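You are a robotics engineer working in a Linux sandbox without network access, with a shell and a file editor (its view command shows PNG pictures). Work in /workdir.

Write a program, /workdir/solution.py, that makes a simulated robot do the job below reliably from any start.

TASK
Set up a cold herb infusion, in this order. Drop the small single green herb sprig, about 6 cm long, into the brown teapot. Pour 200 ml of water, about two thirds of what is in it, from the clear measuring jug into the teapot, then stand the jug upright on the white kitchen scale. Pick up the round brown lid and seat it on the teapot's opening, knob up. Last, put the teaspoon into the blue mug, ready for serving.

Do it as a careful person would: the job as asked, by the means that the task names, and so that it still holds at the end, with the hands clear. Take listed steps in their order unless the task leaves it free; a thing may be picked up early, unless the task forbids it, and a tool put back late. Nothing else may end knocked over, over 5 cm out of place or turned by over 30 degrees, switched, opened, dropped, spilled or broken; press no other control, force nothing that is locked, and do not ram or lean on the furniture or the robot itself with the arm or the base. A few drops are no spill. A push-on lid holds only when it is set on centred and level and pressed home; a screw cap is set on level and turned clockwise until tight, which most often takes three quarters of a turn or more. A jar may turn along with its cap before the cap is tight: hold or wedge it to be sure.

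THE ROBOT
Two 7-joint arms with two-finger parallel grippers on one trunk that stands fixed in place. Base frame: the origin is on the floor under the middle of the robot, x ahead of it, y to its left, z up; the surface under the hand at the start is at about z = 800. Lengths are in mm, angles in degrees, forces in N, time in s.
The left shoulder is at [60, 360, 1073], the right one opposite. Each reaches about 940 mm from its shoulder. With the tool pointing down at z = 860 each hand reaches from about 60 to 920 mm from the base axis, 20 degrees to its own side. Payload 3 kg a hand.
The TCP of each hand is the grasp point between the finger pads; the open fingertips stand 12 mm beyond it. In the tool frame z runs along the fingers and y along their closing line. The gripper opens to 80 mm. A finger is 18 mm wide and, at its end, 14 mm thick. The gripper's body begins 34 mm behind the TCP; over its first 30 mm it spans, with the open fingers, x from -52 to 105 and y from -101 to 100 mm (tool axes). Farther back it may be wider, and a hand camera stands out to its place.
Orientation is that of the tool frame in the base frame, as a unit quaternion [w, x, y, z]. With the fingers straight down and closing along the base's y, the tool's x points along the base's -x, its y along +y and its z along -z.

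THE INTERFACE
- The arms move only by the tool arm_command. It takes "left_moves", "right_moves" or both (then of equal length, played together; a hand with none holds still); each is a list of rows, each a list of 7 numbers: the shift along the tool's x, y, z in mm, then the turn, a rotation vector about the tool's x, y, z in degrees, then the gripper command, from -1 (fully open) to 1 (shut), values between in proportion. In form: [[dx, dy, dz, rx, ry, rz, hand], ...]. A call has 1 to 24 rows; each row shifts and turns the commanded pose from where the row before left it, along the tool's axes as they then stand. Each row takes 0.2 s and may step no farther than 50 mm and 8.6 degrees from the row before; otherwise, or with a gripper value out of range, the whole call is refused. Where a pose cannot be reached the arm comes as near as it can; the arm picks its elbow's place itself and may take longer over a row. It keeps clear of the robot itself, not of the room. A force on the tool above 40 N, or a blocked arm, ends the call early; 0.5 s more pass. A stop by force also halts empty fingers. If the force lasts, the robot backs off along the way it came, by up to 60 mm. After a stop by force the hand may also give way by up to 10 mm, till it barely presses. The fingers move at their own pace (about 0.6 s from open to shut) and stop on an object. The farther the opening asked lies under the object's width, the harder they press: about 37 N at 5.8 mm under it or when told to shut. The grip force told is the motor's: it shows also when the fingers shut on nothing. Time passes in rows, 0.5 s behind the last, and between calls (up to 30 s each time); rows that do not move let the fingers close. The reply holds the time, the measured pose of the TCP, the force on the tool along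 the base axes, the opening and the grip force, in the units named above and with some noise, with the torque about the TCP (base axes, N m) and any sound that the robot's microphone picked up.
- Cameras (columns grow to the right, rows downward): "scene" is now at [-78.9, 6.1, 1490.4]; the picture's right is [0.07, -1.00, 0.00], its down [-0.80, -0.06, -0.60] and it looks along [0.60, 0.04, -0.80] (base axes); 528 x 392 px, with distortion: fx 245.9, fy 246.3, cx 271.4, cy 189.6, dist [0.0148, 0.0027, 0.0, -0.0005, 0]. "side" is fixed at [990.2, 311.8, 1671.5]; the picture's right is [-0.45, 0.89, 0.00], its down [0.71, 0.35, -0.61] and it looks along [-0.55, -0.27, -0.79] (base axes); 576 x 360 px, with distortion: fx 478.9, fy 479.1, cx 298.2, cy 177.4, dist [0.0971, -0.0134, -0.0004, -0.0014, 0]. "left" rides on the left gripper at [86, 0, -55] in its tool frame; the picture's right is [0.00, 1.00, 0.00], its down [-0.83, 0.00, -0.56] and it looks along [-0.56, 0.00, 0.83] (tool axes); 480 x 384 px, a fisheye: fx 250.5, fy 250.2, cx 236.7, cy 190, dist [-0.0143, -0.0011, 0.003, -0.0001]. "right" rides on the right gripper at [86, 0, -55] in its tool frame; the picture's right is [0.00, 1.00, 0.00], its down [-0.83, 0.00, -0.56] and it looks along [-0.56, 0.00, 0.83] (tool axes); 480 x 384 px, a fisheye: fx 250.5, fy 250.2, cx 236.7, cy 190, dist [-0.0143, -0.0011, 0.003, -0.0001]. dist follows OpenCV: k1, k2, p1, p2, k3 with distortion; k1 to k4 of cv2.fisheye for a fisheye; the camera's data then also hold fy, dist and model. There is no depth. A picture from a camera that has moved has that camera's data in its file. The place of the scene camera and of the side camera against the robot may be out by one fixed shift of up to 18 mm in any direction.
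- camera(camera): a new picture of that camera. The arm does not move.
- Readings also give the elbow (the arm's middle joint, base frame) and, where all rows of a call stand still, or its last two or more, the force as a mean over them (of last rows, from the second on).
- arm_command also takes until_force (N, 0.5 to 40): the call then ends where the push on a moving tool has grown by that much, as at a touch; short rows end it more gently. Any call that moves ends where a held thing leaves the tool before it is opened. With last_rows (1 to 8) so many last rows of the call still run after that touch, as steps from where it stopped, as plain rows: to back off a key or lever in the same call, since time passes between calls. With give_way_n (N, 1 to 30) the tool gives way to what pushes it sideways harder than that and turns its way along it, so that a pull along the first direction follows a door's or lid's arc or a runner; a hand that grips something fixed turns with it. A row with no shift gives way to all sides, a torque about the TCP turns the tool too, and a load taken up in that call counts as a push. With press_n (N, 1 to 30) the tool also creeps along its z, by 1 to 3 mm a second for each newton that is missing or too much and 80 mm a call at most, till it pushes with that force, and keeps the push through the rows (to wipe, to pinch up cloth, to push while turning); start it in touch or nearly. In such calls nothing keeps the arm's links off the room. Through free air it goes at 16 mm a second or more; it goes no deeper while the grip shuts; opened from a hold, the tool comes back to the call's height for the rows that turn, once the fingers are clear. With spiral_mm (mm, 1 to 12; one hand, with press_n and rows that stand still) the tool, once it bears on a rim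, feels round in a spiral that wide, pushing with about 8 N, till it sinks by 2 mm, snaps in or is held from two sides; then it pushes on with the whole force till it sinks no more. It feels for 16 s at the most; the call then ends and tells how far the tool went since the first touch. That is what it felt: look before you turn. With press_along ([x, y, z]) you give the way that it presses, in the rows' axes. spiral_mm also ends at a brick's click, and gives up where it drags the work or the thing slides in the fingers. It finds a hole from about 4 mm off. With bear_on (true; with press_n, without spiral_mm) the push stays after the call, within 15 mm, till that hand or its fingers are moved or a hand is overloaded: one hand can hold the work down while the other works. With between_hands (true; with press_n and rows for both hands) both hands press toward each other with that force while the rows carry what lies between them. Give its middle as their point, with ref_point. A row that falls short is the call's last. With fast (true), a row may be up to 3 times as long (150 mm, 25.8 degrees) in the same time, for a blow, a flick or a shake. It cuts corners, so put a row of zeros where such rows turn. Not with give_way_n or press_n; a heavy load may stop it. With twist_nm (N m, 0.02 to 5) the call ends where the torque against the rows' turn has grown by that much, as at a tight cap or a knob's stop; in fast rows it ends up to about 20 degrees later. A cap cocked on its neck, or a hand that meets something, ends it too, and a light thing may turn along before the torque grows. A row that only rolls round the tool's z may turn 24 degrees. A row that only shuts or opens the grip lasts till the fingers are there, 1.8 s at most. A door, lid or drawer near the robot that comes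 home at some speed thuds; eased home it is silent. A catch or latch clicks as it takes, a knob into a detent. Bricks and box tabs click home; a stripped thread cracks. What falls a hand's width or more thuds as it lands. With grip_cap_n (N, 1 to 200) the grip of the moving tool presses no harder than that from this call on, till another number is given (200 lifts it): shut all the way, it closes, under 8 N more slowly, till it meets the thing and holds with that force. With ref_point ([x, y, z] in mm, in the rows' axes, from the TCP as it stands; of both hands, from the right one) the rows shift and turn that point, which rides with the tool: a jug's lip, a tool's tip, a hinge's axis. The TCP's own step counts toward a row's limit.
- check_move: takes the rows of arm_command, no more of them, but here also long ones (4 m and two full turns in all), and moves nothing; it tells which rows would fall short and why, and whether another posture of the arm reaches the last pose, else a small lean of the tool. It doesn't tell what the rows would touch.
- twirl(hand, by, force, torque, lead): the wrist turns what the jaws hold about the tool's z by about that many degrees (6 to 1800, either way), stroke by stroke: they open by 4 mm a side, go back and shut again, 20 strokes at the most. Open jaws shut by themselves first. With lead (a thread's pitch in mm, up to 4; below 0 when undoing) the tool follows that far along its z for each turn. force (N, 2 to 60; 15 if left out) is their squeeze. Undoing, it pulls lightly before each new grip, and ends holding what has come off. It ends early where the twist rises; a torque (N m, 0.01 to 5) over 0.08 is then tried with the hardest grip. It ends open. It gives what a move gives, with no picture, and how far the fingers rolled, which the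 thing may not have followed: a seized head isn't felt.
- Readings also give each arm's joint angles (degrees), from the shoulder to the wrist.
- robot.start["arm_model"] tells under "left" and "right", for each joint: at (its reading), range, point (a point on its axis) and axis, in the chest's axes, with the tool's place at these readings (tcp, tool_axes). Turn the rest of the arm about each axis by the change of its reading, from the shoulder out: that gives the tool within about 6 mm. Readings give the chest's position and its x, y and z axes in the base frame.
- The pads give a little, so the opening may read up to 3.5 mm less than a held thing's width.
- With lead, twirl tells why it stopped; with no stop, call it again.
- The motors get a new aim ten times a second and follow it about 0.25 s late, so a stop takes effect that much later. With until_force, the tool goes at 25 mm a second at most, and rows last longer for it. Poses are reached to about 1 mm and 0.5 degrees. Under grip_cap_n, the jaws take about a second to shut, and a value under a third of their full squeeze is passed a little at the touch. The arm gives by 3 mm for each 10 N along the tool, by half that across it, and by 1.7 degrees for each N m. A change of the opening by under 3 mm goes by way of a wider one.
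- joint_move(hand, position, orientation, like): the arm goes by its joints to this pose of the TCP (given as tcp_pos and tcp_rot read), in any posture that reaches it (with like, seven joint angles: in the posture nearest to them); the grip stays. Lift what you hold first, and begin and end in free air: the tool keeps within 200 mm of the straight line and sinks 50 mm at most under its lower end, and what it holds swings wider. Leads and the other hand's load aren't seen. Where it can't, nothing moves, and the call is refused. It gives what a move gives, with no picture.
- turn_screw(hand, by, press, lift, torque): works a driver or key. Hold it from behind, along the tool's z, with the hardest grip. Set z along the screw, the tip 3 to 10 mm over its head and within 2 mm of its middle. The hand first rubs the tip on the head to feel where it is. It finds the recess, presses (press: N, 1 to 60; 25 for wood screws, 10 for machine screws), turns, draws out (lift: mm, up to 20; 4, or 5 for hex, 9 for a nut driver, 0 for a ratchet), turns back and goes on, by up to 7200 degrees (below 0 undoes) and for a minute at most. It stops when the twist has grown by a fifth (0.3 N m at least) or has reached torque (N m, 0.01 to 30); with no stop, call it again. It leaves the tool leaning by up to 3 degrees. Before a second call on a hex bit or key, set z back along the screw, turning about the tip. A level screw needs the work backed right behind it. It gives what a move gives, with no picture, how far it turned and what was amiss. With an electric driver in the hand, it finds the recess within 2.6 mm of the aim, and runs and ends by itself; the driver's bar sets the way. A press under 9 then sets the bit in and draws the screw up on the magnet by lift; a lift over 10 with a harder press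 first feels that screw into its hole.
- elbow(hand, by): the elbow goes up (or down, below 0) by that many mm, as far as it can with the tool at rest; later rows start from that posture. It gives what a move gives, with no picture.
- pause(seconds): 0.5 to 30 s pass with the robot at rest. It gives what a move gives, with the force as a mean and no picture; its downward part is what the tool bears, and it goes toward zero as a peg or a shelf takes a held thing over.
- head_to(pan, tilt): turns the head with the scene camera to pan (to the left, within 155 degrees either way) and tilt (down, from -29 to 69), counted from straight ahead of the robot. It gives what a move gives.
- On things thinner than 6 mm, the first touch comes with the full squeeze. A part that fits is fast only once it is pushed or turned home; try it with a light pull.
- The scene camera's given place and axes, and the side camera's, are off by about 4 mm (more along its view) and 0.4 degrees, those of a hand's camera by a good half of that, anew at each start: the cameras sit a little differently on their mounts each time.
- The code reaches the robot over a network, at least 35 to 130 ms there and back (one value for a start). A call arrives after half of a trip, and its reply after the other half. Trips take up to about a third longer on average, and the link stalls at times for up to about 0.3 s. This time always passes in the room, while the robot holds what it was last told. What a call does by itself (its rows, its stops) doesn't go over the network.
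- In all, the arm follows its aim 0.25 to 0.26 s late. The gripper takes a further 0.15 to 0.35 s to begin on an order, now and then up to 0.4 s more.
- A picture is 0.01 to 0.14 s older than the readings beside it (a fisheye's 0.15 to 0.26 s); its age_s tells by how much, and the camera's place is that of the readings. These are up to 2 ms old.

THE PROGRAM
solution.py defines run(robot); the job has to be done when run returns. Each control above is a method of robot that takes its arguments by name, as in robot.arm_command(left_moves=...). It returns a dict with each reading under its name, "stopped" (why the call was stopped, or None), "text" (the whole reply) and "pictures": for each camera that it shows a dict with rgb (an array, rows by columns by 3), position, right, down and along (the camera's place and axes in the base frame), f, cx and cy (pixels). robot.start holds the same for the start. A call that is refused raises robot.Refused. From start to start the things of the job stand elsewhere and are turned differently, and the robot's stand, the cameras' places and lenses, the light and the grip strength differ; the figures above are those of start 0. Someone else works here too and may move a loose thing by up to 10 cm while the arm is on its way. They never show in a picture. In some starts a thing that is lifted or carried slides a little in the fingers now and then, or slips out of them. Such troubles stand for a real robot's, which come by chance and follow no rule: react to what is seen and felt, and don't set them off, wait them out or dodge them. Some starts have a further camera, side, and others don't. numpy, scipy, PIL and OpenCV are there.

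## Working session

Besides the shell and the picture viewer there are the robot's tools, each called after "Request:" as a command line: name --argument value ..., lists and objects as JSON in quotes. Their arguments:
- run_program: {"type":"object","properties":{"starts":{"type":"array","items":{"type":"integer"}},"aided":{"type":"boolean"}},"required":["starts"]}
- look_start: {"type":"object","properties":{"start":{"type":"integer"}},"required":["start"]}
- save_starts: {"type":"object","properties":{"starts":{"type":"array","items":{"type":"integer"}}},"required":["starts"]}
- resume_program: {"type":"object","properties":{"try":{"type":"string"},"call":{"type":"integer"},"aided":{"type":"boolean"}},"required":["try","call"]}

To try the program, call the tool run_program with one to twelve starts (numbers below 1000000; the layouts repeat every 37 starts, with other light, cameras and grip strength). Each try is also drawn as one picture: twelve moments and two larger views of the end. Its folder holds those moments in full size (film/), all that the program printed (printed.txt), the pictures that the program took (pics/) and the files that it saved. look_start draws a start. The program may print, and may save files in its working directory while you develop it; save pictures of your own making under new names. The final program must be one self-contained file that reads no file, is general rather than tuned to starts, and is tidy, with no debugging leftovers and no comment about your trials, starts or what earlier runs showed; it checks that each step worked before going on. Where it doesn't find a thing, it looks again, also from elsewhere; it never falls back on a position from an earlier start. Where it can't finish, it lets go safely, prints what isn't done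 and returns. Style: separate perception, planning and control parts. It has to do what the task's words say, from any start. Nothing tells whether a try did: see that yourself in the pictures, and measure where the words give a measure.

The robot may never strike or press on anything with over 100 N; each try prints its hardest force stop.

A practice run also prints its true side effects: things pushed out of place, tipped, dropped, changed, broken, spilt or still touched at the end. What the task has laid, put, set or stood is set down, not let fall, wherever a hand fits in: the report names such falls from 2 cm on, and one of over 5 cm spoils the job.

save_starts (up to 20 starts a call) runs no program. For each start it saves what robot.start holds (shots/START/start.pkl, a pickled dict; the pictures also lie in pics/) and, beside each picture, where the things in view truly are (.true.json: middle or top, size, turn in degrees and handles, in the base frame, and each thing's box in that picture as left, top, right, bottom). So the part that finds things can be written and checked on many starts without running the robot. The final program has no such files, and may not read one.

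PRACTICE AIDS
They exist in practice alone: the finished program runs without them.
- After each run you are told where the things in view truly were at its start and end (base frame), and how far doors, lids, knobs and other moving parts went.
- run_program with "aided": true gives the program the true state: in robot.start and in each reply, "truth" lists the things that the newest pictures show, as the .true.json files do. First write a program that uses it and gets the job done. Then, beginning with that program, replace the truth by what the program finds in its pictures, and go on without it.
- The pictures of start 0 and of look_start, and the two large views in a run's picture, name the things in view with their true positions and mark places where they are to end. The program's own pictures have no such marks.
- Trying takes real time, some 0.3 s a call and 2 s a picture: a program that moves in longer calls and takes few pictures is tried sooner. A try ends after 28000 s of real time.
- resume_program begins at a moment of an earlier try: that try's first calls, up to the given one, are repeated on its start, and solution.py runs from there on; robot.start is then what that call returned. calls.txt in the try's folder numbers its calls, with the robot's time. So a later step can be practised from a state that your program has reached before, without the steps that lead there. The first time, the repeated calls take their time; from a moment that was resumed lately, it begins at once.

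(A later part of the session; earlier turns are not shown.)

```bash
cd /workdir/dev; cat src/b_perception.py
```

```text
# ======================================================================================
# Perception
# ======================================================================================

WORK_AREA = (290.0, 800.0, -560.0, 560.0)       # x and y range in which things are looked for
FINGER_PARTS = [((0, 12), (14, 12), (17, -8), (0, -8)), ((6, -6), (17, -4), (31, -24), (31, -38), (12, -38))]


def ramp(values, none, full):
    return np.clip((values - none) / (full - none), 0, 1)


# How much a pixel looks like each material, from its brightness and its red and blue against green,
# all as logarithms and counted from those of the table's wood.
MATERIALS = {
    "dark": lambda light, red, blue: ramp(light, -0.15, -0.9) * ramp(blue, 0.9, 0.6),
    "glaze": lambda light, red, blue: ramp(red, 0.04, 0.26) * ramp(light, -0.1, -0.5) * ramp(light, -2.5, -1.3),
    "hollow": lambda light, red, blue: np.maximum(ramp(light, -1.1, -2.4), ramp(red, 0.15, -0.2) * ramp(light, -0.1, -0.5)),
    "glass": lambda light, red, blue: ramp(blue - red, -0.1, 0.7) * 2.5,
    "water": lambda light, red, blue: ramp(blue - red, 0.1, 0.35) * ramp(blue - red, 0.8, 0.6) * ramp(light, -0.7, -0.4),
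    "pale": lambda light, red, blue: ramp(blue - red, 0.1, 0.65),
    "blue": lambda light, red, blue: ramp(blue - red, 0.9, 1.35),
    "white": lambda light, red, blue: ramp(blue - red, 0.25, 0.7) * ramp(light, -0.2, 0.3),
    "green": lambda light, red, blue: ramp(red, -0.06, -0.22) * ramp(blue, 0.3, 0.05) * ramp(light, 0.05, -0.25),
    "steel": lambda light, red, blue: np.minimum(1, ramp(blue - red, 0.1, 0.65) + ramp(light, -0.15, -1.1) * ramp(red, 0.2, 0.05)),
}


class Picture:
    """A hand camera's picture. Counting its colours from the wood's takes out the light and the camera's
    colour cast. What the hand hides is NaN."""

    def __init__(self, data, pose, opening):
        self.data, self.pose, self.opening = data, pose, opening
        self.position = np.float32(data["position"])
        self.axes = np.float32([data["right"], data["down"], data["along"]])
        logs = np.log(cv2.GaussianBlur(np.float32(data["rgb"]), (0, 0), 0.6) + 6)
        colours = np.dstack([logs.mean(2), logs[..., 0] - logs[..., 1], logs[..., 2] - logs[..., 1]])
        colours[self.hidden()] = np.nan
        self.colours = np.moveaxis(colours - self.wood_colour(colours), 2, 0)
        self.shades = {}

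    def project(self, points):
        seen = (np.asarray(points, np.float32) - self.position) @ self.axes.T
        off_axis = np.hypot(seen[..., 0], seen[..., 1]) + 1e-6
        angle = np.arctan2(off_axis, seen[..., 2])
        bent = angle * np.polyval(np.float32([*self.data["dist"][::-1], 1]), np.minimum(angle, 1.3) ** 2)
        focal, centre = [self.data["f"], self.data["fy"]], [self.data["cx"], self.data["cy"]]
        return seen[..., :2] * (bent / off_axis)[..., None] * np.float32(focal) + np.float32(centre)

    def sample(self, image, points):
        """The image's values where the points (n, m, 3) appear."""
        return cv2.remap(image, self.project(points), None, cv2.INTER_LINEAR, borderValue=(np.nan,) * 4)

    def shade(self, material, blur=0.0):
        if (material, blur) not in self.shades:
            image = np.float32(MATERIALS[material](*self.colours))
            if blur:
                seen = np.isfinite(image)
                weight = cv2.GaussianBlur(np.float32(seen), (0, 0), blur)
                image = cv2.GaussianBlur(np.nan_to_num(image), (0, 0), blur) / np.where(seen, weight, np.nan)
            self.shades[material, blur] = image
        return self.shades[material, blur]

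    def from_tool(self, points):
        return self.pose[:3] + np.asarray(points, float) @ tool_axes(self.pose).T

    def hidden(self):
        rows, columns = np.indices(self.data["rgb"].shape[:2])
        mask = np.uint8(np.hypot(columns - self.data["cx"], rows - self.data["cy"]) > 260)
        edge = self.project(self.from_tool(grid_points((23,), np.linspace(-130, 130, 27), (-34,))))
        mask[rows > np.interp(columns, *edge.T)] = 1
        for side, part in product((-1, 1), FINGER_PARTS):
            corners = [(x, side * (self.opening / 2 + y), z) for x in (-10, 10) for y, z in part]
            cv2.fillConvexPoly(mask, cv2.convexHull(np.int32(self.project(self.from_tool(corners)))), 1)
        return cv2.dilate(mask, np.ones((11, 11), np.uint8)) > 0

    def wood_colour(self, colours):
        seen = self.sample(colours, area_grid(WORK_AREA, 8, TABLE_Z)).reshape(-1, 3)
        seen = seen[(seen[:, 1] > 0.1) & (seen[:, 1] < 0.55) & (seen[:, 2] < -0.3)]
        if len(seen) < 20:
            return np.full(3, np.nan, np.float32)
        return np.median(seen[seen[:, 0] >= np.percentile(seen[:, 0], 25)], axis=0)


def area_grid(area, step, z):
    """Points (x, y, 3) that cover an area at the height z."""
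    x, y = np.meshgrid(np.arange(*area[:2], step), np.arange(*area[2:], step), indexing="ij")
    return np.dstack([x, y, np.full_like(x, z)])


def area_around(thing, reach):
    return thing.x - reach, thing.x + reach, thing.y - reach, thing.y + reach


def fuse(pictures, points, values):
    """Mean of the values that the pictures give for the points; near views count most. NaN if none does."""
    weights = np.array([np.sum((points - picture.position) ** 2, axis=-1) ** -2.0 for picture in pictures])
    weights = weights * np.isfinite(values)
    return np.nansum(weights * values, 0) / np.where(weights.any(0), weights.sum(0), np.nan)


def top_view(pictures, material, points):
    """The material's shade at the points, 0 where they are out of view."""
    return np.nan_to_num(fuse(pictures, points, [picture.sample(picture.shade(material), points) for picture in pictures]))


# ---- Outlines ------------------------------------------------------------------------
# A piece of outline is a row of points with tangents and radii, in the thing's own axes. The edge is seen
# at that radius from each point, square to the tangent and to the line of sight, with the material inside.

Outline = namedtuple("Outline", "material points tangents radii")


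def curve(material, points):
    """An edge that runs anticlockwise round the material, seen from above."""
    points = np.array(points, float)
    return Outline(material, (points[1:] + points[:-1]) / 2, np.diff(points, axis=0), np.zeros(len(points) - 1))


def ring(material, radius, height, count=36):
    angles = np.linspace(0, 360, count + 1)
    return curve(material, np.reshape(radius, (-1, 1)) / np.cos(np.pi / count) * heading(angles) + height * Z)


def tube(material, stations, count):
    """Both sides of a bent rod through the stations (x, z, radius)."""
    x, z, radii = (np.interp(np.linspace(0, len(stations) - 1, count), np.arange(len(stations)), column)
                   for column in np.transpose(stations))
    points = np.column_stack([x, 0 * x, z])
    tangents = np.gradient(points, axis=0)
    return Outline(material, np.vstack([points, points]), np.vstack([tangents, -tangents]), np.r_[radii, radii])


def ball(material, height, radius, count=36):
    tangents = heading(np.arange(count) * 360 / count)
    return Outline(material, np.tile(height * Z, (count, 1)), tangents, np.full(count, radius))


def plate(material, along, across, height, count):
    """The straight parts of the sides of a level rectangle, given by its ranges."""
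    corners = [(along[i], across[j], height) for i, j in ((0, 0), (1, 0), (1, 1), (0, 1), (0, 0))]
    sides = [curve(material, np.linspace(a, b, count + 3)[1:-1]) for a, b in zip(corners, corners[1:])]
    return Outline(material, *(np.concatenate([side[k] for side in sides]) for k in (1, 2, 3)))


def inverse(outline):
    return outline._replace(tangents=-outline.tangents)


JUG_RIM_RADII = np.interp(np.abs(wrap(np.linspace(0, 360, 49))), (0, 145, 165, 180), (59.5, 59.5, 64.5, 72))
SPOON_STATIONS = SPOON_PROFILE[1:-1, [0, 2, 1]]         # as (x, z, radius)

# A thing shows as a blob of some material, at a height, with a radius and at a place along the thing.
Blob = namedtuple("Blob", "material height radius along", defaults=(0.0,))
# The sharp outlines place a thing exactly; the rough ones only help to tell it from other things.
Model = namedtuple("Model", "blobs sharp rough least_support yaw_step", defaults=(10.0,))
MODELS = {
    "teapot": Model(
        [Blob("hollow", POT_HEIGHT, 38), Blob("glaze", 75, 62)],
        [ring("hollow", POT_MOUTH - 1, POT_HEIGHT, 60),
         tube("dark", [(-82, 55, 17), (-97, 80, 11), (-108, 103, 8.5), (-120, 114, 7.5)], 10)],
        [ball("glaze", 71, 67), tube("dark", [(80, 100, 7.5), (100, 98, 7.5), (113, 72, 7.5), (110, 55, 7.5)], 8)],
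        0.4),
    "scale": Model(
        [Blob("white", SCALE_HEIGHT, 90)],
        [plate("white", (-110, 110), (-85, 85), 15, 14)],
        [inverse(plate("white", (-95, -72), (-30, 30), SCALE_HEIGHT, 3))],
        0.4),
    "jug": Model(
        [Blob("water", 30, 48)],
        [ring("glass", JUG_RIM_RADII, JUG_HEIGHT, 48), ring("glass", 51.3, JUG_WATER_LEVEL),
         tube("glass", [(66, 135, 10.5), (92, 133, 10.5)], 8), tube("glass", [(95, 125, 10.5), (95, 45, 10.5)], 5)],
        [ring("glass", JUG_FOOT, 2, 18)],
        0.4),
    "mug": Model(
        [Blob("pale", 80, 38), Blob("blue", 50, 42)],
        [ring("pale", MUG_RADIUS + 0.8, MUG_HEIGHT),
         tube("blue", [(46, 80, 6), (63, 78, 5), (72, 55, 4.5), (61, 28, 4.5)], 12)],
        [inverse(ring("blue", 36.5, MUG_HEIGHT, 18)), ring("blue", MUG_RADIUS, 3, 18)],
        0.3),
    "lid": Model(
        [Blob("glaze", 15, 40)],
        [ring(material, LID_RADIUS, LID_EDGE_HEIGHT, 30) for material in ("dark", "glaze")],
        [],
        0.5, 360.0),
    "spoon": Model(
        [Blob("pale", 8, 14, 46)],
        [tube("steel", SPOON_STATIONS[:5], 16), tube("pale", SPOON_STATIONS[6:], 9),
         curve("pale", [(68, -6, 6), (70, 0, 6), (68, 6, 6)]), curve("steel", [(-68, 2, 2), (-69, 0, 2), (-68, -2, 2)])],
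        [],
        0.6, 5.0),
}


def outline_fit(outlines, pictures, places, axes, blur, full=1.0):
    """For each placing (n, 3), (n, 3, 3): the mean step in shade across the outlines where they are in
    view, as a share of the full step. Outlines that are mostly out of view count for less."""
    total, count = np.zeros(len(places)), np.zeros(len(places))
    places, axes = np.float32(places), np.float32(axes).swapaxes(1, 2)
    for material, points, tangents, radii in outlines:
        centres, tangents = np.float32(points) @ axes + places[:, None], np.float32(tangents) @ axes
        radii, steps = np.float32(radii)[:, None], []
        for picture in pictures:
            sight = centres - picture.position
            distance = np.linalg.norm(sight, axis=-1, keepdims=True)
            outward = np.cross(sight, tangents)
            outward /= np.linalg.norm(outward, axis=-1, keepdims=True) + 1e-6
            edge = radii / np.sqrt(np.maximum(1 - (radii / distance) ** 2, 0.3))
            gap = (1 + blur) * distance / picture.data["f"]
            inside = centres + np.where(edge > 0, np.maximum(edge - gap, 0), -gap) * outward
            shade = picture.shade(material, blur)
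            step = picture.sample(shade, inside) - picture.sample(shade, centres + (edge + gap) * outward)
            steps.append(np.clip(step / full, -0.5, 1))
        steps = fuse(pictures, centres, steps)
        total += np.nansum(steps, axis=1)
        count += np.isfinite(steps).sum(axis=1)
    return total / np.maximum(count, 0.6 * sum(len(outline.radii) for outline in outlines))


def climb(score, start, steps, rounds):
    """Pattern search for the best of score(candidates), with steps that halve when nothing is gained."""
    best, steps = np.array(start, float), np.array(steps, float)
    pattern = np.array(list(product(*[(0, -1, 1) if step else (0,) for step in steps])))
    for _ in range(rounds):
        scores = score(best + pattern * steps)
        winner = int(np.argmax(scores))
        best = best + pattern[winner] * steps
        if winner == 0:
            steps /= 2
    return best, scores[winner]


# ---- Things on the table -------------------------------------------------------------

def find_blobs(pictures, blob, area, count):
    """Middles of the patches that look most like the blob and least like their surroundings."""
    step = max(2.0, blob.radius / 8)
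    points = area_grid(area + 1.8 * blob.radius * np.array([-1, 1, -1, 1]), step, TABLE_Z + blob.height)
    reach = np.hypot(*np.mgrid[-15:16, -15:16]) * step / blob.radius
    disc, around = reach < 1, (reach > 1.25) & (reach < 1.8)
    kernel = disc / disc.sum() - around / around.sum()
    contrast = cv2.filter2D(np.float32(top_view(pictures, blob.material, points)), -1, kernel)
    x, y = points[..., 0], points[..., 1]
    peaks = ((contrast == ndimage.maximum_filter(contrast, 11)) & (contrast > 0.03)
             & (x > area[0]) & (x < area[1]) & (y > area[2]) & (y < area[3]))
    return points[peaks][np.argsort(-contrast[peaks])[:count], :2]


class Matcher:
    """Fits a thing's outlines to pictures. Candidates are rows of x, y and yaw."""

    def __init__(self, name, pictures):
        self.model, self.pictures = MODELS[name], pictures
        self.yaws = np.arange(0, 360, self.model.yaw_step)
        self.turning = 0.4 * self.model.yaw_step * (len(self.yaws) > 1)

    def fit(self, candidates, outlines, blur, full):
        places = np.column_stack([candidates[:, :2], np.full(len(candidates), TABLE_Z)])
        axes = Rotation.from_euler("z", candidates[:, 2:], degrees=True).as_matrix()
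        return outline_fit(outlines, self.pictures, places, axes, blur, full)

    def coarse(self, candidates):
        return self.fit(candidates, self.model.sharp + self.model.rough, 2.5, 0.5)

    def best_yaw(self, places):
        """The best candidate among places (n, yaws, 2) that go with the yaws."""
        candidates = np.column_stack([places.reshape(-1, 2), np.tile(self.yaws, len(places))])
        return candidates[np.argmax(self.coarse(candidates))]

    def approach(self, start):
        return climb(self.coarse, start, (3, 3, self.turning), 6)[0]

    def settle(self, start):
        """The exact fit near start, and the share of its outlines that the pictures support."""
        best = climb(lambda candidates: self.fit(candidates, self.model.sharp, 1.0, 1.0),
                     self.approach(start), (1.5, 1.5, self.turning / 2), 12)[0]
        return Thing(*best), self.fit(best[None], self.model.sharp + self.model.rough, 1.2, 0.35)[0]

    def search(self, area):
        starts = []
        for blob in self.model.blobs:
            shifts = blob.radius / 5 * grid_points((-1, 0, 1), (-1, 0, 1), (0,))[:, None]
            for middle in find_blobs(self.pictures, blob, area, int(np.clip(160 / blob.radius, 3, 10))):
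                starts.append(self.approach(self.best_yaw(middle + (shifts - blob.along * heading(self.yaws))[..., :2])))
        if not starts:
            return None, 0.0
        best = starts[np.argmax(self.coarse(np.array(starts)))]
        return self.settle(self.best_yaw(np.tile(best[:2], (1, len(self.yaws), 1))))


def find_sprig(pictures, area):
    """The green patch that has the sprig's size and lies by itself."""
    for middle in find_blobs(pictures, Blob("green", 6, 26), area, 4):
        points = area_grid(area_around(Thing(*middle), 70), 1.0, TABLE_Z + 6)
        green, places = top_view(pictures, "green", points), points[..., :2]
        for _ in range(3):
            inner = green * (np.linalg.norm(places - middle, axis=-1) < 40)
            middle = np.average(places, (0, 1), inner + 1e-9)
        spread, directions = np.linalg.eigh(np.cov(places.reshape(-1, 2).T, aweights=inner.ravel() + 1e-9))
        if 150 < inner.sum() < 1400 and green.sum() < 1.3 * inner.sum() and spread[0] < 11 ** 2:
            return Thing(*middle, np.degrees(np.arctan2(directions[1, 1], directions[0, 1])))
    return None


def locate(name, pictures, near=None):
    """Where a thing stands on the table, or None. With near, only that neighbourhood is searched, and a
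    thing that is still there keeps about its yaw, even if its handle is out of view."""
    area = area_around(near, 125) if near else WORK_AREA
    if name == "sprig":
        return find_sprig(pictures, area)
    matcher = Matcher(name, pictures)
    thing, support = matcher.search(area)
    if near:
        tracked, its_support = matcher.settle(near[:3])
        if thing is None or its_support + 0.1 > support or tracked.distance_to(thing) < 8:
            thing, support = tracked, its_support
    return thing if support >= matcher.model.least_support else None


# ---- Everything else on the table ----------------------------------------------------

def silhouettes(picture, things):
    mask = np.zeros(picture.colours[0].shape, np.uint8)
    for name, thing in things.items():
        for along, across, radius, height in BULK[name]:
            circle = (radius + 8) * heading(np.arange(0, 360, 30)) + (along, across, 0)
            corners = picture.project(thing.point(np.vstack([circle, circle + (height + 5) * Z])))
            cv2.fillConvexPoly(mask, cv2.convexHull(np.int32(corners)), 1)
    return mask > 0


class StereoPair:
    """The surfaces that two pictures from places side by side show, apart from the known things. Both are
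    redrawn as if taken straight down, with their rows along the line between the two places."""

    FOCAL, SHIFTS, MARGIN = 240.0, 96, np.array([260, 380])

    def __init__(self, first, second, things):
        self.origin = first.position
        line = second.position - first.position
        self.base = np.linalg.norm(line)
        across = np.cross(line, Z) / np.linalg.norm(np.cross(line, Z))
        self.axes = np.array([line / self.base, across, np.cross(line / self.base, across)])
        rows, columns = np.indices((760, 760))
        rays = np.dstack([columns - self.MARGIN[0], rows - self.MARGIN[1], np.full(rows.shape, self.FOCAL)]) @ self.axes
        images, usable = zip(*(self.redraw(picture, rays, things) for picture in (first, second)))
        matcher = cv2.StereoSGBM_create(0, self.SHIFTS, 5, P1=600, P2=2400, disp12MaxDiff=1, uniquenessRatio=12,
                                        speckleWindowSize=60, speckleRange=1, mode=cv2.STEREO_SGBM_MODE_HH)
        shift = matcher.compute(*images) / 16
        shift[(shift < 4) | ~usable[0] | ~usable[1][rows, np.clip(columns - np.int32(shift), 0, columns)]] = np.nan
        # Most of what is seen is the table, which shows up any error in the two places.
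        error = shift - self.base * rays[..., 2] / (TABLE_Z - self.origin[2])
        shift -= np.median(np.append(error[np.abs(error) < 3], 0))
        self.depth = np.float32(self.FOCAL * self.base / shift)
        self.points = (self.origin + rays * self.depth[..., None] / self.FOCAL)[np.isfinite(shift)]

    @staticmethod
    def redraw(picture, rays, things):
        colours = picture.sample(np.dstack([*picture.colours, np.float32(silhouettes(picture, things))]), picture.position + rays)
        usable = ndimage.binary_erosion(np.isfinite(colours[..., 0]) & (colours[..., 3] == 0), iterations=3)
        return np.uint8(np.clip(np.nan_to_num(colours[..., :3]) * (60, 120, 120) + (170, 128, 100), 0, 255)), usable

    def depth_behind(self, points):
        """How far behind each point this pair sees a surface; NaN where it sees none."""
        seen = (points - self.origin) @ self.axes.T
        column, row = np.clip(np.rint(seen[:, :2] * self.FOCAL / seen[:, 2:] + self.MARGIN).astype(int), 0, 759).T
        return self.depth[row, column] - seen[:, 2]


class Clutter:
    """Everything on the table that is not one of the known things, as solid columns up to the highest
    surface seen. A surface is dropped if other pairs see through it and none confirms it."""

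    AREA, CELL, LOWEST, HIGHEST = (260.0, 1000.0, -680.0, 680.0), 5.0, 24.0, 290.0

    def __init__(self, pairs):
        points = np.vstack([pair.points for pair in pairs])
        points = points[(points > (*self.AREA[::2], TABLE_Z - 10)).all(1) & (points < (*self.AREA[1::2], TABLE_Z + self.HIGHEST)).all(1)]
        self.table_edge = np.percentile(points[points[:, 2] < TABLE_Z + 10, 0], 2)
        points = points[points[:, 2] > TABLE_Z + self.LOWEST]
        behind = np.array([pair.depth_behind(points) for pair in pairs])
        points = points[((np.abs(behind) < 20).sum(0) > 1) | ~(behind > 20).any(0)]
        counts = np.zeros(self.cells(np.array([*self.AREA[1::2], TABLE_Z + self.HIGHEST + 150])) + 1)
        np.add.at(counts, tuple(self.cells(points).T), 1)
        surface = (counts > 0) & (ndimage.uniform_filter(counts, 3) * 27 > 15)
        self.solid = np.logical_or.accumulate(surface[..., ::-1], axis=2)[..., ::-1]
        footprint = self.solid[..., 0]      # lone patches too thin to stand are mismatches
        self.solid[~ndimage.binary_propagation(ndimage.binary_erosion(footprint, np.ones((3, 3))), np.ones((3, 3)), footprint)] = False
        self.field = np.float32(ndimage.distance_transform_edt(~self.solid) - 0.5) * self.CELL

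    def cells(self, points):
        return np.rint((points - (*self.AREA[::2], TABLE_Z)) / self.CELL).astype(int)

    def distance(self, points):
        cells = self.cells(points)
        inside = np.clip(cells, 0, np.array(self.field.shape) - 1)
        beyond = np.linalg.norm(np.float32(cells - inside), axis=-1) * self.CELL
        return np.hypot(self.field[inside[..., 0], inside[..., 1], inside[..., 2]], beyond)


# ---- Things in the hand --------------------------------------------------------------

# Outlines that show of a held thing, and how it can slip: ranges of the shifts along its own axes and
# of its swivel between the pads.
IN_HAND = {
    "lid": (MODELS["lid"].sharp, (-9, 9), (-6, 6), (-6, 6), (0, 0)),
    "spoon": (MODELS["spoon"].sharp, (-45, 30), (-3, 3), (0, 0), (-66, 66)),
}


def held_fit(name, picture, hold, blur=2.0, full=0.35):
    """How well the picture supports each hold, given as places (n, 3) and axes (n, 3, 3) or singly."""
    axes = tool_axes(picture.pose) @ np.reshape(hold.axes, (-1, 3, 3)).swapaxes(1, 2)
    places = picture.pose[:3] - (axes @ np.reshape(hold.place, (-1, 3, 1)))[..., 0]
    return outline_fit(IN_HAND[name][0], [picture], places, axes, blur, full)


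def measure_hold(name, picture, hold):
    """How the thing really sits in the hand, and the share of its outlines that the picture supports."""
    ranges = IN_HAND[name][1:]

    def slipped(slips):
        return Hold(hold.place + slips[..., :3], hold.axes @ Rotation.from_rotvec(slips[..., 3:] * Y, degrees=True).as_matrix())

    slips = np.array(list(product(*[np.arange(low, high + 1, 3.0) for low, high in ranges])))
    best = slips[np.argmax(held_fit(name, picture, slipped(slips), 3.5, 0.5) - np.linalg.norm(slips, axis=1) / 1000)]
    best = climb(lambda slips: held_fit(name, picture, slipped(slips), 1.5, 1.0), best,
                 [1.5 * (high > low) for low, high in ranges], 10)[0]
    return slipped(best), held_fit(name, picture, slipped(best))[0]


# ---- Results -------------------------------------------------------------------------

def mouth_points(pot):
    points = area_grid(area_around(pot, POT_MOUTH), 1.0, TABLE_Z + POT_HEIGHT)
    return points[np.hypot(points[..., 0] - pot.x, points[..., 1] - pot.y) < POT_MOUTH - 3][None]


def sprig_is_in(picture, pot):
    """In the dark of the brown teapot only the sprig is green."""
    smooth = cv2.GaussianBlur(np.float32(picture.data["rgb"]), (0, 0), 3) + 1
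    red, green, blue = picture.sample(smooth, mouth_points(pot))[0].T
    return np.mean(green ** 2 > 1.7 * red * blue) > 0.01


def mouth_is_shut(picture, pot):
    """The mouth shows as brown glaze, with nothing of the dark inside."""
    light, glaze = (picture.sample(image, mouth_points(pot)) for image in (picture.colours[0], picture.shade("glaze")))
    return np.mean(light < -1.9) < 0.02 and np.mean(glaze > 0.2) > 0.7


def spoon_is_in(picture, mug):
    """The end of the handle shows beyond the mug's rim."""
    handle = tube("steel", [(45, 0, 4), (66, 0, 4.3)], 10)
    leans, azimuths = grid_points((24, 28, 32), np.arange(0, 360, 2), (0,))[:, :2].T
    axes = Rotation.from_euler("yz", np.column_stack([leans - 90, azimuths]), degrees=True).as_matrix()
    middles = mug.point((0, 0, 66)) + 12.5 * heading(azimuths)
    free_handle = np.abs(wrap(azimuths - mug.yaw)) > 18
    return outline_fit([handle], [picture], middles, axes, 1.2, 0.35)[free_handle].max() > 0.52


DIGIT_PITCH, DIGIT_WIDTH, DIGIT_HEIGHT, DISPLAY_STEP = 11.0, 9.8, 14.0, 0.5


def digit_template(digit):
    font = cv2.FONT_HERSHEY_COMPLEX if digit in (1, 3) else cv2.FONT_HERSHEY_SIMPLEX    # the nearer shape
    sheet = cv2.putText(np.zeros((200, 200), np.uint8), str(digit), (30, 160), font, 5, 255, 20)
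    left, top, width, height = cv2.boundingRect(sheet)
    size = (round(DIGIT_WIDTH / DISPLAY_STEP), round(DIGIT_HEIGHT / DISPLAY_STEP))
    glyph = np.pad(cv2.resize(np.float32(sheet[top:top + height, left:left + width]), size, interpolation=cv2.INTER_AREA), ((4, 4), (1, 1)))
    return cv2.GaussianBlur(glyph, (0, 0), 1.5)


def read_scale(picture, scale):
    """The three-figure weight on the display in grams, or None."""
    along, across = np.meshgrid(np.arange(-66, -100, -DISPLAY_STEP), np.arange(35, -20, -DISPLAY_STEP), indexing="ij")
    ink = -picture.sample(np.float32(picture.data["rgb"]).mean(2), scale.point(np.dstack([along, across, 0 * along + SCALE_HEIGHT])))
    matches = np.array([cv2.matchTemplate(np.nan_to_num(ink), digit_template(digit), cv2.TM_CCOEFF_NORMED) for digit in range(10)])
    matches = ndimage.maximum_filter(matches, (1, 1, 3))
    pitch = round(DIGIT_PITCH / DISPLAY_STEP)
    places = np.array([matches[..., k * pitch:matches.shape[2] - (2 - k) * pitch] for k in range(3)])
    fits = places.max(1).min(0)
    row, column = np.unravel_index(np.argmax(places.max(1).sum(0)), fits.shape)
    return int(places[:, :, row, column].argmax(1) @ (100, 10, 1)) if fits[row, column] > 0.68 else None
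```

```bash
cd /workdir/dev; cat logger.py ds.py tr.py g6.py f3.py; ls ../runs | tail -30
```

```text
# ---- development only: logs pictures and events
import pickle as _pickle, sys as _sys, builtins as _bi
_run = run
_lines = []
def print(*a, **k):
    _lines.append(' '.join(str(round(float(x),1)) if isinstance(x,(float,np.floating)) else str(x) for x in a))
_NAMES={'marjoram sprig':'sprig','teapot':'teapot','measuring jug':'jug','teapot lid':'lid','teaspoon':'spoon','mug':'mug','kitchen scale pan':'scale'}
class _Spy:
    def __init__(s, robot):
        s._r = robot; s.start = robot.start; s.Refused = robot.Refused; s.log = []; s.last = robot.start; s.n = 0; s.trace=[]
        s._note(robot.start,'start')
    def _note(s, r, name):
        if 'TRUE' not in globals(): globals()['TRUE']={}
        for t in r.get('truth') or []:
            if t['name'] in _NAMES: TRUE[t['name']] = t
        if 'time' in r:
            s.last = r
            s.trace.append((s.n,name,_sys._getframe(2).f_code.co_name,{k:v for k,v in r.items() if k not in('pictures','truth','arm_model','text')},{_NAMES[t['name']]:t for t in r.get('truth') or [] if t['name'] in _NAMES}))
            for k in r:
                if 'sound' in k or 'hear' in k or 'micro' in k: print('  [%d] %s: %s'%(s.n,k,r[k]))
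            if r.get('stopped') and 'as was asked' not in r['stopped']: print('  [%d] %s'%(s.n,r['stopped'][:90]))
    def __getattr__(s, name):
        f = getattr(s._r, name)
        def call(**k):
            s.n += 1
            r = f(**k); s._note(r,name)
            if name == 'camera':
                fr = _sys._getframe(1); tags = []
                while fr and len(tags) < 5:
                    tags.append(fr.f_code.co_name + (':'+fr.f_locals['name'] if isinstance(fr.f_locals.get('name'),str) else '')); fr = fr.f_back
                d = dict(r['pictures'][k['camera']]); d.update(cam=k['camera'], tags=tags, call=s.n, truth={_NAMES[n]:t for n,t in TRUE.items()}, seen=[_NAMES[t['name']] for t in r.get('truth') or [] if t['name'] in _NAMES],
                    read={a:b for a,b in s.last.items() if a not in('pictures','truth','text','arm_model')})
                s.log.append(d)
            return r
        return call
def run(robot):
    spy = _Spy(robot)
    try: _run(spy)
    finally:
        _pickle.dump(spy.log, open('log.pkl','wb')); _pickle.dump(spy.trace, open('trace.pkl','wb'))
        open('out.txt','w').write('\n'.join(_lines)+'\n')
        _bi.print(' | '.join(l for l in _lines if not l.startswith(('#','  [')))[-600:])
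def _wrap(name, show):
    f = globals()[name]
    def g(*a, **k):
        r = f(*a, **k); print('#', name, show(r, a) if r is not None else None); return r
    globals()[name] = g
_wrap('plan_pour', lambda r, a: 'az%.0f spin%.0f c%.0f dir%.0f' % (np.degrees(np.arctan2(*r.hold.place[1::-1])), r.spin, r.clearance, wrap(r.pour_yaw + 180)))
_wrap('plan_shifting_pinch', lambda r, a: 'az%.0f spin%.0f c%.0f' % (np.degrees(np.arctan2(*r.hold.place[1::-1])), r.spin, r.clearance))
_wrap('plan_rest', lambda r, a: np.round(r))
_wrap('best_grasp', lambda r, a: '%s %s m%.2f c%.0f' % (r.arm.side, np.round(r.pose), r.merit, r.clearance))
_wrap('measure_hold', lambda r, a: '%s d%s sw%.0f f%.2f' % (a[0], (r[0].place - a[2].place).round(1), Rotation.from_matrix(a[2].axes.T @ r[0].axes).as_rotvec(degrees=True)[1], r[1]))
_touch = Arm.touch
def _t(self, pose, **k):
    r = _touch(self, pose, **k); print('# touch', _sys._getframe(1).f_code.co_name, r, self.aim[2] - pose[2]); return r
Arm.touch = _t
_grasp = Arm.grasp
def _g(self, name):
    _grasp(self, name); print('# grasp', name, self.opening, self.reading[self.side + '_grip_force'])
Arm.grasp = _g
import pickle,glob,numpy as np,cv2,time
exec(open('src/a_geometry.py').read()); exec(open('src/c_planning.py').read()); exec(open('src/b_perception.py').read())
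from data import logs
from sheet import sheet
def pic(d):
    r=d['read'];s=d['cam'];w,x,y,z=r[s+'_tcp_rot'];A=Rotation.from_quat([x,y,z,w]).as_matrix()
    return Picture(d,make_pose(r[s+'_tcp_pos'],spin_of(A,0),A),r[s+'_grip_width'])
def true(d):
    T=d['truth']
    def th(n,off=0,dy=0,key='centre'):
        x=T[n];p=np.array(x[key][:2])+off*heading(x['yaw']+dy)[:2];return Thing(p[0],p[1],x['yaw']+dy)
    return dict(teapot=th('teapot',3.5),jug=th('jug',-14.5),lid=th('lid'),mug=th('mug',-19),scale=th('scale',-18,90,'top'),sprig=th('sprig'),spoon=th('spoon'))
def dots(im,P,pts,col,s=1):
    for u,v in P.project(pts).reshape(-1,2)*s+(s-1)/2:
        if 0<=u<im.shape[1]-1 and 0<=v<im.shape[0]-1: im[int(round(v)),int(round(u))]=col
def draw(im,P,outlines,place,axes,col,s=1):
    for m,pts,tan,rad in outlines:
        c=pts@axes.T+place; t=tan@axes.T; sight=c-P.position; D=np.linalg.norm(sight,axis=1,keepdims=True)
        o=np.cross(sight,t); o/=np.linalg.norm(o,axis=1,keepdims=True)
        e=rad[:,None]/np.sqrt(np.maximum(1-(rad[:,None]/D)**2,.3))
        for u,v in P.project(c+e*o)*s+(s-1)/2:
            if 0<=u<im.shape[1] and 0<=v<im.shape[0]: cv2.circle(im,(int(round(u)),int(round(v))),1 if s>1 else 0,col,-1)
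def crop(P,name,things,half=110,size=330):
    t=things[0]; u,v=P.project(t.point((0,0,{'teapot':80,'jug':90,'mug':60}.get(name,10))))
    s=3; im=cv2.resize(np.uint8(np.clip(P.data['rgb']*(150/np.median(P.data['rgb'][...,0][50:250]))**.7,0,255)),None,fx=s,fy=s,interpolation=cv2.INTER_CUBIC)
    for t,c in zip(things,[(0,255,255),(255,0,255)]):
        if t is not None and name in MODELS: draw(im,P,MODELS[name].sharp+MODELS[name].rough,t.point((0,0,0)),turn(Z,t.yaw),c,s)
    im=cv2.getRectSubPix(im,(2*half*s,2*half*s),(float(u*s),float(v*s)))
    return cv2.resize(im,(size,size),interpolation=cv2.INTER_AREA)
import pickle,sys,numpy as np
run=sys.argv[1]; a=int(sys.argv[2]); b=int(sys.argv[3]); side=sys.argv[4]; names=sys.argv[5:]
for n,m,c,r,t in pickle.load(open(f'/workdir/runs/{run}/trace.pkl','rb')):
    if a<=n<=b:
        print(n,m[:5],c[:10],'t%.1f'%r['time'],np.round(r[side+'_tcp_pos']).astype(int),'F',r[side+'_wrist_force'],'T',r[side+'_torque'],'w',r[side+'_grip_width'],r[side+'_grip_force'],(r.get('stopped') or '')[:40],r.get('heard',''),
          *[(k,np.round(t[k].get('centre',t[k].get('top'))).astype(int).tolist(),round(t[k]['yaw']),t[k].get('tilt','')) for k in names if k in t])
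exec(open('ds.py').read())
import sys
ims=[]
for run,L in logs(sys.argv[1]):
    for d in L:
        if d['tags'][1]=='confirm:teapot':
            P=pic(d); T=true(d)['teapot']; t=locate('teapot',[P],T); print(run,d['call'],t and np.round(np.array(t)-T,1))
            im=cv2.resize(d['rgb'],None,fx=1.3,fy=1.3); 
            for th,c in((T,(0,255,255)),(t,(255,0,255))):
                if th: draw(im,P,MODELS['teapot'].sharp,th.point((0,0,0)),turn(Z,th.yaw),c,1.3)
            ims.append(im)
sheet(ims[:3] if len(sys.argv)<3 else [ims[int(i)] for i in sys.argv[2:]],3,'v.png')
exec(open('ds.py').read())
import sys,collections
E=collections.defaultdict(list)
for run,L in logs(sys.argv[1]):
    S=[d for d in L if d['tags'][1]=='survey']; out=[]
    for k in range(0,len(S)-7,8):
        if len(sys.argv)>2 and k>0: break
        Ps=[pic(d) for d in S[k:k+8:2]]; T=true(S[k+7]); tr=S[k+7]['truth']
        for n in BULK:
            if tr[n].get('centre',[0,0,0])[2]>{'jug':880,'lid':840,'spoon':830,'sprig':809}.get(n,999) or n=='teapot' and tr['lid']['centre'][2]>900 or n=='scale' and tr['jug']['centre'][2]>880: continue
            th,fit=Matcher(n,Ps).search(WORK_AREA) if n!='sprig' else (find_sprig(Ps,WORK_AREA),1)
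            if th is None: out.append('%d %s NONE'%(k//8,n)); continue
            dy=wrap(th.yaw-T[n].yaw) if n!='sprig' else wrap(2*(th.yaw-T[n].yaw))/2
            e=[th.x-T[n].x,th.y-T[n].y,dy*(n!='lid'),fit]
            if np.hypot(*e[:2])>8 or abs(e[2])>(15 if n=='sprig' else 6): out.append('%d %s %.0f,%.0f,%.0f f%.2f'%(k//8,n,*e[:4]))
            else: E[n].append(e)
    if out: print(run[9:],' | '.join(out))
np.set_printoptions(suppress=True)
for n,e in E.items(): print(n,len(e),np.median(e,0).round(1),np.std(e,0).round(1),'minfit',np.min(e,0)[3].round(2))
013_start2
013_start3
013_start4
013_start5
013_start6
013_start7
014_start11
014_start12
014_start24
014_start28
014_start29
014_start36
014_start54
014_start9
015_start34
015_start45
015_start57
015_start8
016_start29
016_start3
017_start29
017_start3
018_start1
018_start12
018_start17
018_start24
018_start28
018_start29
018_start8
018_start9
```

```bash
cd /workdir/dev; python3 g6.py '018_start*' 0 1 12 ; cat ../runs/018_start12/out.txt | cut -c1-150 | head -50
```

```text
018_start12 100 None
018_start12 154 None
018_start12 208 None
018_start12 262 None
018_start12 400 None
018_start12 454 None
018_start17 99 [-3.7 -7.   0.4  0. ]
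018_start17 154 [-3.6 -6.8  0.8  0. ]
018_start24 147 [-0.7  3.8 -0.9  0. ]
018_start28 99 [-4.5 -6.5 -0.9  0. ]
018_start29 148 [-0.3 -9.2  0.6  0. ]
018_start8 99 [-4.9 -0.7 -1.2  0. ]
018_start9 148 [-10.9  -1.7  -2.4   0. ]
# best_grasp left [479.  76. 814.  46.   0.   0.   0.] m1.55 c13
# best_grasp right [479.  76. 814.  91.   0.   0.   0.] m1.48 c26
# best_grasp left [ 479.   72.  817. -140.    0.   30.    0.] m1.37 c15
# best_grasp left [483.  76. 816.  85.  -0.  15.   0.] m0.70 c8
# touch pick False 0.0
# grasp sprig 26.6 28.8
# plan_pour az28 spin-48 c38 dir38
# grasp jug 4.3 28.9
Setback: the teapot is no longer where it was.
# touch set_down False 0.0
# plan_pour az28 spin-48 c38 dir38
# grasp jug 4.2 29.1
Setback: the teapot is no longer where it was.
# touch set_down False 0.0
# plan_pour az28 spin-48 c38 dir38
# grasp jug 4.2 29.5
Setback: the teapot is no longer where it was.
# touch set_down True 1.4
# plan_pour az28 spin-49 c38 dir38
# grasp jug 4.0 28.6
Setback: the teapot is no longer where it was.
# touch set_down False 0.0
# plan_pour az28 spin-50 c38 dir38
# grasp jug 4.1 28.8
Setback: the grip on the jug has changed from 4.1 to 3.2 mm.
# touch set_down True 24.1
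Setback: the left arm stopped (fell short of its pose).
# plan_pour az28 spin-55 c38 dir38
# grasp jug 3.7 29.4
Setback: the teapot is no longer where it was.
# touch set_down False 0.0
# plan_pour az28 spin-60 c38 dir38
# grasp jug 3.7 28.7
Setback: the teapot is no longer where it was.
# touch set_down True 1.2
Stopping: 8 attempts did not do it. Not done: 200 ml of water into the teapot and the jug onto the scale; the lid onto the teapot; the teaspoon into t
```

View /workdir/dev/v.png

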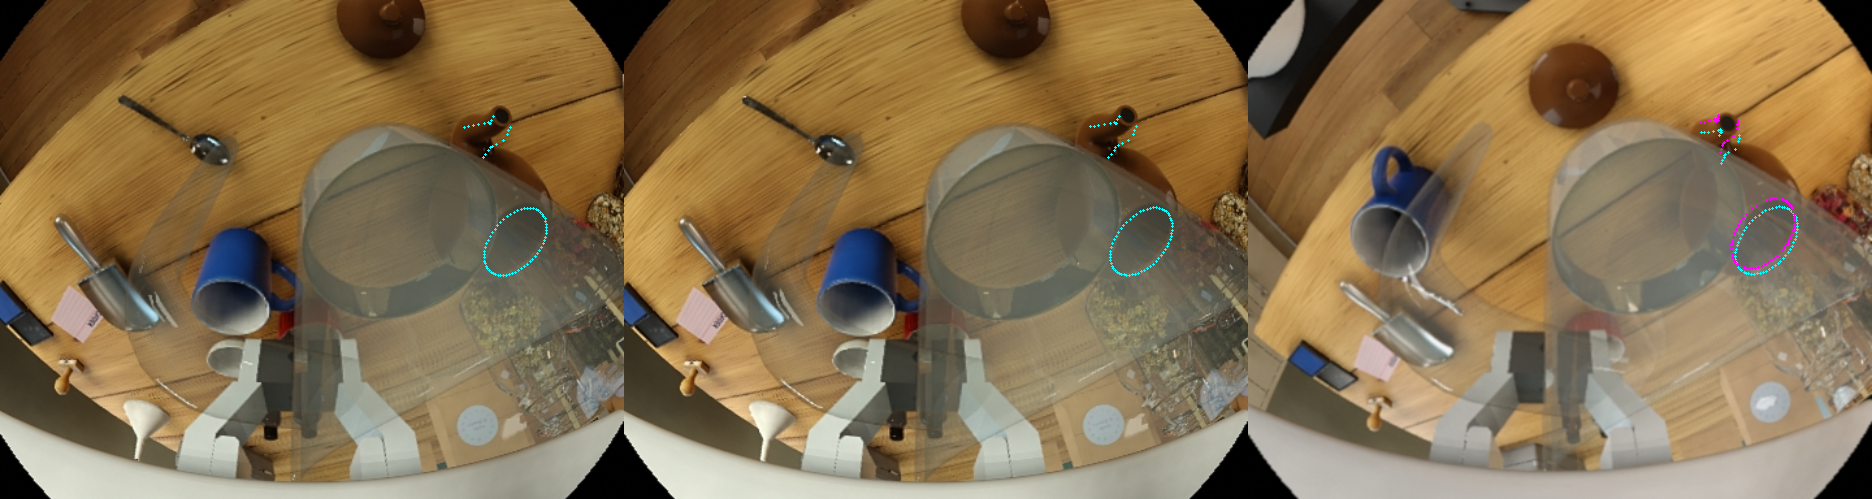

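```bash
cd /workdir/dev; cat ../runs/018_start28/out.txt | cut -c1-130 | tail -22; python3 tr.py 018_start28 200 290 right spoon | grep -v "pause\|joint" | cut -c1-170 | awk 'NR>8' | head -60
```

```text
The scale shows 257 g: about 203 ml have left the jug.
# best_grasp right [433. -17. 838.   0.   0.   0.   0.] m1.89 c55
# best_grasp right [434. -14. 838.   0.   0.   0.   0.] m1.89 c52
# touch pick False 0.0
# grasp lid 18.9 33.0
# measure_hold lid d[-0.  -3.4  0.6] sw0 f0.71
# touch seat_lid True 7.6
# best_grasp None
# best_grasp right [ 589. -190.  817.   15.   -0.   45.    0.] m1.45 c14
# best_grasp right [ 588. -188.  817.   16.   -0.   45.   -0.] m1.49 c15
# touch pick False 0.0
Setback: the fingers missed the spoon: they shut to 0.0 mm.
# best_grasp right [ 673. -236.  817.    1.   -0.   30.    0.] m0.38 c2
# best_grasp right [ 669. -236.  814.  181.    0.    0.    0.] m1.71 c12
# best_grasp right [ 666. -241.  814.  181.    0.    0.    0.] m1.86 c16
# touch pick False 0.0
# grasp spoon 6.0 32.6
# plan_rest [ 676. -509.  813.   90.    0.   -0.   -0.]
Setback: the spoon is no longer in the hand.
  [273] heard: thud
  [274] heard: thud
Stopping: cannot find the spoon. Not done: the teaspoon into the mug.
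213 arm_c play t364.6 [ 586 -187 1000] F [0.8, -0.2, 0.1] T [-0.02, 0.02, 0.03] w 37.8 0.1   ('spoon', [649, -238, 807], 179, 13)
214 arm_c play t366.0 [ 588 -188 1113] F [-0.7, 0.0, -0.2] T [-0.01, 0.03, 0.0] w 37.8 0.0   ('spoon', [649, -238, 807], 179, 13)
216 arm_c play t370.5 [ 500 -420 1160] F [-0.3, -0.3, -0.3] T [0.0, -0.05, 0.0] w 37.8 0.0   ('spoon', [649, -238, 807], 179, 13)
219 arm_c play t373.4 [ 500 -420 1160] F [0.0, 0.1, 0.7] T [-0.01, -0.01, -0.04] w 37.8 0.1   ('spoon', [649, -238, 807], 179, 13)
222 arm_c play t376.1 [ 500 -420 1160] F [-0.4, 0.2, 0.7] T [-0.01, 0.02, -0.05] w 37.8 0.2   ('spoon', [649, -238, 807], 179, 13)
225 arm_c play t378.3 [ 500 -420 1160] F [0.0, 0.2, -0.4] T [0.0, 0.03, 0.0] w 37.8 0.1   ('spoon', [649, -238, 807], 179, 13)
228 arm_c play t381.8 [ 500 -420 1160] F [0.5, 0.3, -1.1] T [-0.01, 0.04, 0.02] w 37.8 0.0   ('spoon', [649, -238, 807], 179, 13)
229 arm_c play t383.2 [ 491 -291 1160] F [0.6, -0.4, -0.5] T [0.04, 0.04, -0.01] w 80.0 0.1   ('spoon', [649, -238, 807], 179, 13)
232 arm_c play t385.3 [ 550 -289 1161] F [0.1, 0.2, 0.0] T [-0.01, -0.05, 0.01] w 80.0 0.0   ('spoon', [649, -238, 807], 179, 13)
235 arm_c play t388.0 [ 679 -170 1160] F [-0.1, -0.6, 0.3] T [0.05, -0.02, 0.0] w 80.0 0.0   ('spoon', [649, -238, 807], 179, 13)
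238 arm_c play t390.2 [ 740 -170 1161] F [0.4, -1.0, -1.1] T [0.02, 0.0, 0.02] w 80.0 0.0   ('spoon', [649, -238, 807], 179, 13)
241 arm_c play t393.8 [ 499 -422 1161] F [0.3, 0.0, 0.4] T [-0.02, -0.01, 0.0] w 80.0 0.0   ('spoon', [649, -238, 807], 179, 13)
242 arm_c play t406.0 [ 620 -236 1014] F [-0.3, 0.1, 0.8] T [-0.01, 0.03, -0.01] w 38.4 0.0   ('spoon', [649, -238, 807], 179, 13)
245 arm_c play t411.6 [ 667 -239  979] F [0.1, 0.6, 0.8] T [0.0, 0.01, 0.0] w 38.4 0.0   ('spoon', [649, -238, 807], 179, 13)
246 arm_c play t416.5 [ 667 -240  874] F [-0.6, 0.1, -0.2] T [-0.02, 0.01, 0.03] w 38.4 0.0   ('spoon', [649, -238, 807], 179, 13)
249 arm_c play t420.3 [ 667 -242  834] F [-0.3, 0.7, 0.4] T [-0.02, -0.05, -0.01] w 38.4 0.0   ('spoon', [649, -238, 807], 179, 13)
250 arm_c play t424.9 [ 667 -242  813] F [-0.2, -0.2, 1.3] T [0.02, 0.02, 0.0] w 38.4 0.0   ('spoon', [649, -238, 807], 179, 13)
251 arm_c play t426.6 [ 667 -242  813] F [-0.9, 0.1, -0.7] T [0.02, 0.01, 0.02] w 6.0 32.6   ('spoon', [649, -241, 807], 177, 17)
252 arm_c play t429.0 [ 666 -241  943] F [-1.2, -1.0, -0.8] T [0.05, 0.0, 0.02] w 6.0 33.2   ('spoon', [649, -241, 937], 177, 17)
253 arm_c play t430.6 [ 667 -242 1050] F [0.0, -0.5, -0.9] T [0.03, 0.01, 0.04] w 6.0 33.1   ('spoon', [649, -242, 1044], 177, 17)
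254 arm_c play t436.9 [ 675 -509  998] F [0.1, -0.2, 0.0] T [0.01, -0.01, 0.0] w 6.0 33.4   ('spoon', [676, -491, 991], 86, 17)
255 arm_c play t439.0 [ 674 -507  860] F [0.3, 0.6, 0.3] T [0.02, 0.03, -0.01] w 6.0 33.2   ('spoon', [675, -489, 853], 86, 17)
256 arm_c play t443.3 [ 675 -509  819] F [-0.3, 0.7, 0.1] T [-0.01, 0.01, 0.01] w 1.7 32.8 stopped in row 19 (right hand): the forc  ('spoon', [678, -491, 810], 80, 86)
257 arm_c play t446.4 [ 676 -507 1000] F [0.8, -0.2, -0.1] T [-0.02, 0.01, 0.01] w 1.7 33.1   ('spoon', [679, -490, 992], 80, 86)
258 arm_c play t447.8 [ 677 -509 1113] F [0.1, -0.5, -0.9] T [0.03, 0.05, 0.0] w 1.7 32.9   ('spoon', [680, -491, 1104], 80, 86)
260 arm_c play t452.2 [ 500 -420 1160] F [-0.1, 0.4, 0.9] T [-0.03, -0.02, 0.01] w 1.7 33.0   ('spoon', [515, -423, 1147], -10, 90)
263 arm_c play t454.4 [ 500 -420 1160] F [0.4, 0.2, 0.9] T [-0.05, 0.0, 0.05] w 1.7 33.1   ('spoon', [515, -423, 1147], -10, 90)
266 arm_c play t457.0 [ 500 -420 1160] F [-0.2, 0.4, 0.1] T [-0.01, -0.01, 0.01] w 1.7 33.0   ('spoon', [515, -423, 1147], -10, 90)
269 arm_c play t459.3 [ 500 -420 1160] F [-0.2, -0.6, -0.5] T [0.0, 0.02, 0.01] w 1.7 32.9   ('spoon', [515, -423, 1146], -10, 90)
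272 arm_c play t463.5 [ 500 -420 1160] F [-0.6, 0.0, 0.6] T [-0.02, -0.01, 0.0] w 1.7 33.2   ('spoon', [515, -423, 1146], -10, 90)
273 arm_c play t465.4 [ 490 -289 1160] F [0.6, 0.0, -0.8] T [0.0, -0.01, 0.01] w 79.6 0.0  thud ('spoon', [336, -331, 406], -167, 129)
276 arm_c play t467.5 [ 549 -291 1161] F [-0.3, 0.2, 0.4] T [-0.03, -0.04, -0.01] w 79.6 0.1   ('spoon', [324, -337, 7], -119, 18)
279 arm_c play t470.2 [ 680 -170 1160] F [0.1, 0.5, 0.0] T [0.02, -0.02, -0.01] w 79.6 0.0   ('spoon', [324, -337, 7], -119, 18)
282 arm_c play t472.4 [ 738 -170 1159] F [0.0, 0.4, 0.3] T [0.04, 0.04, 0.0] w 79.6 0.1   ('spoon', [324, -337, 7], -119, 18)
285 arm_c play t476.7 [ 502 -418 1158] F [-0.2, 0.6, -0.1] T [-0.03, -0.03, 0.02] w 79.6 0.1   ('spoon', [324, -337, 7], -119, 18)
286 arm_c play t482.7 [ 502 -419 1158] F [0.4, 0.3, 0.5] T [0.0, -0.02, 0.01] w 79.6 0.2   ('spoon', [324, -337, 7], -119, 18)
289 arm_c play t485.5 [ 502 -419 1158] F [-0.1, 0.2, 0.0] T [-0.01, 0.04, 0.01] w 79.6 0.0   ('spoon', [324, -337, 7], -119, 18)
```

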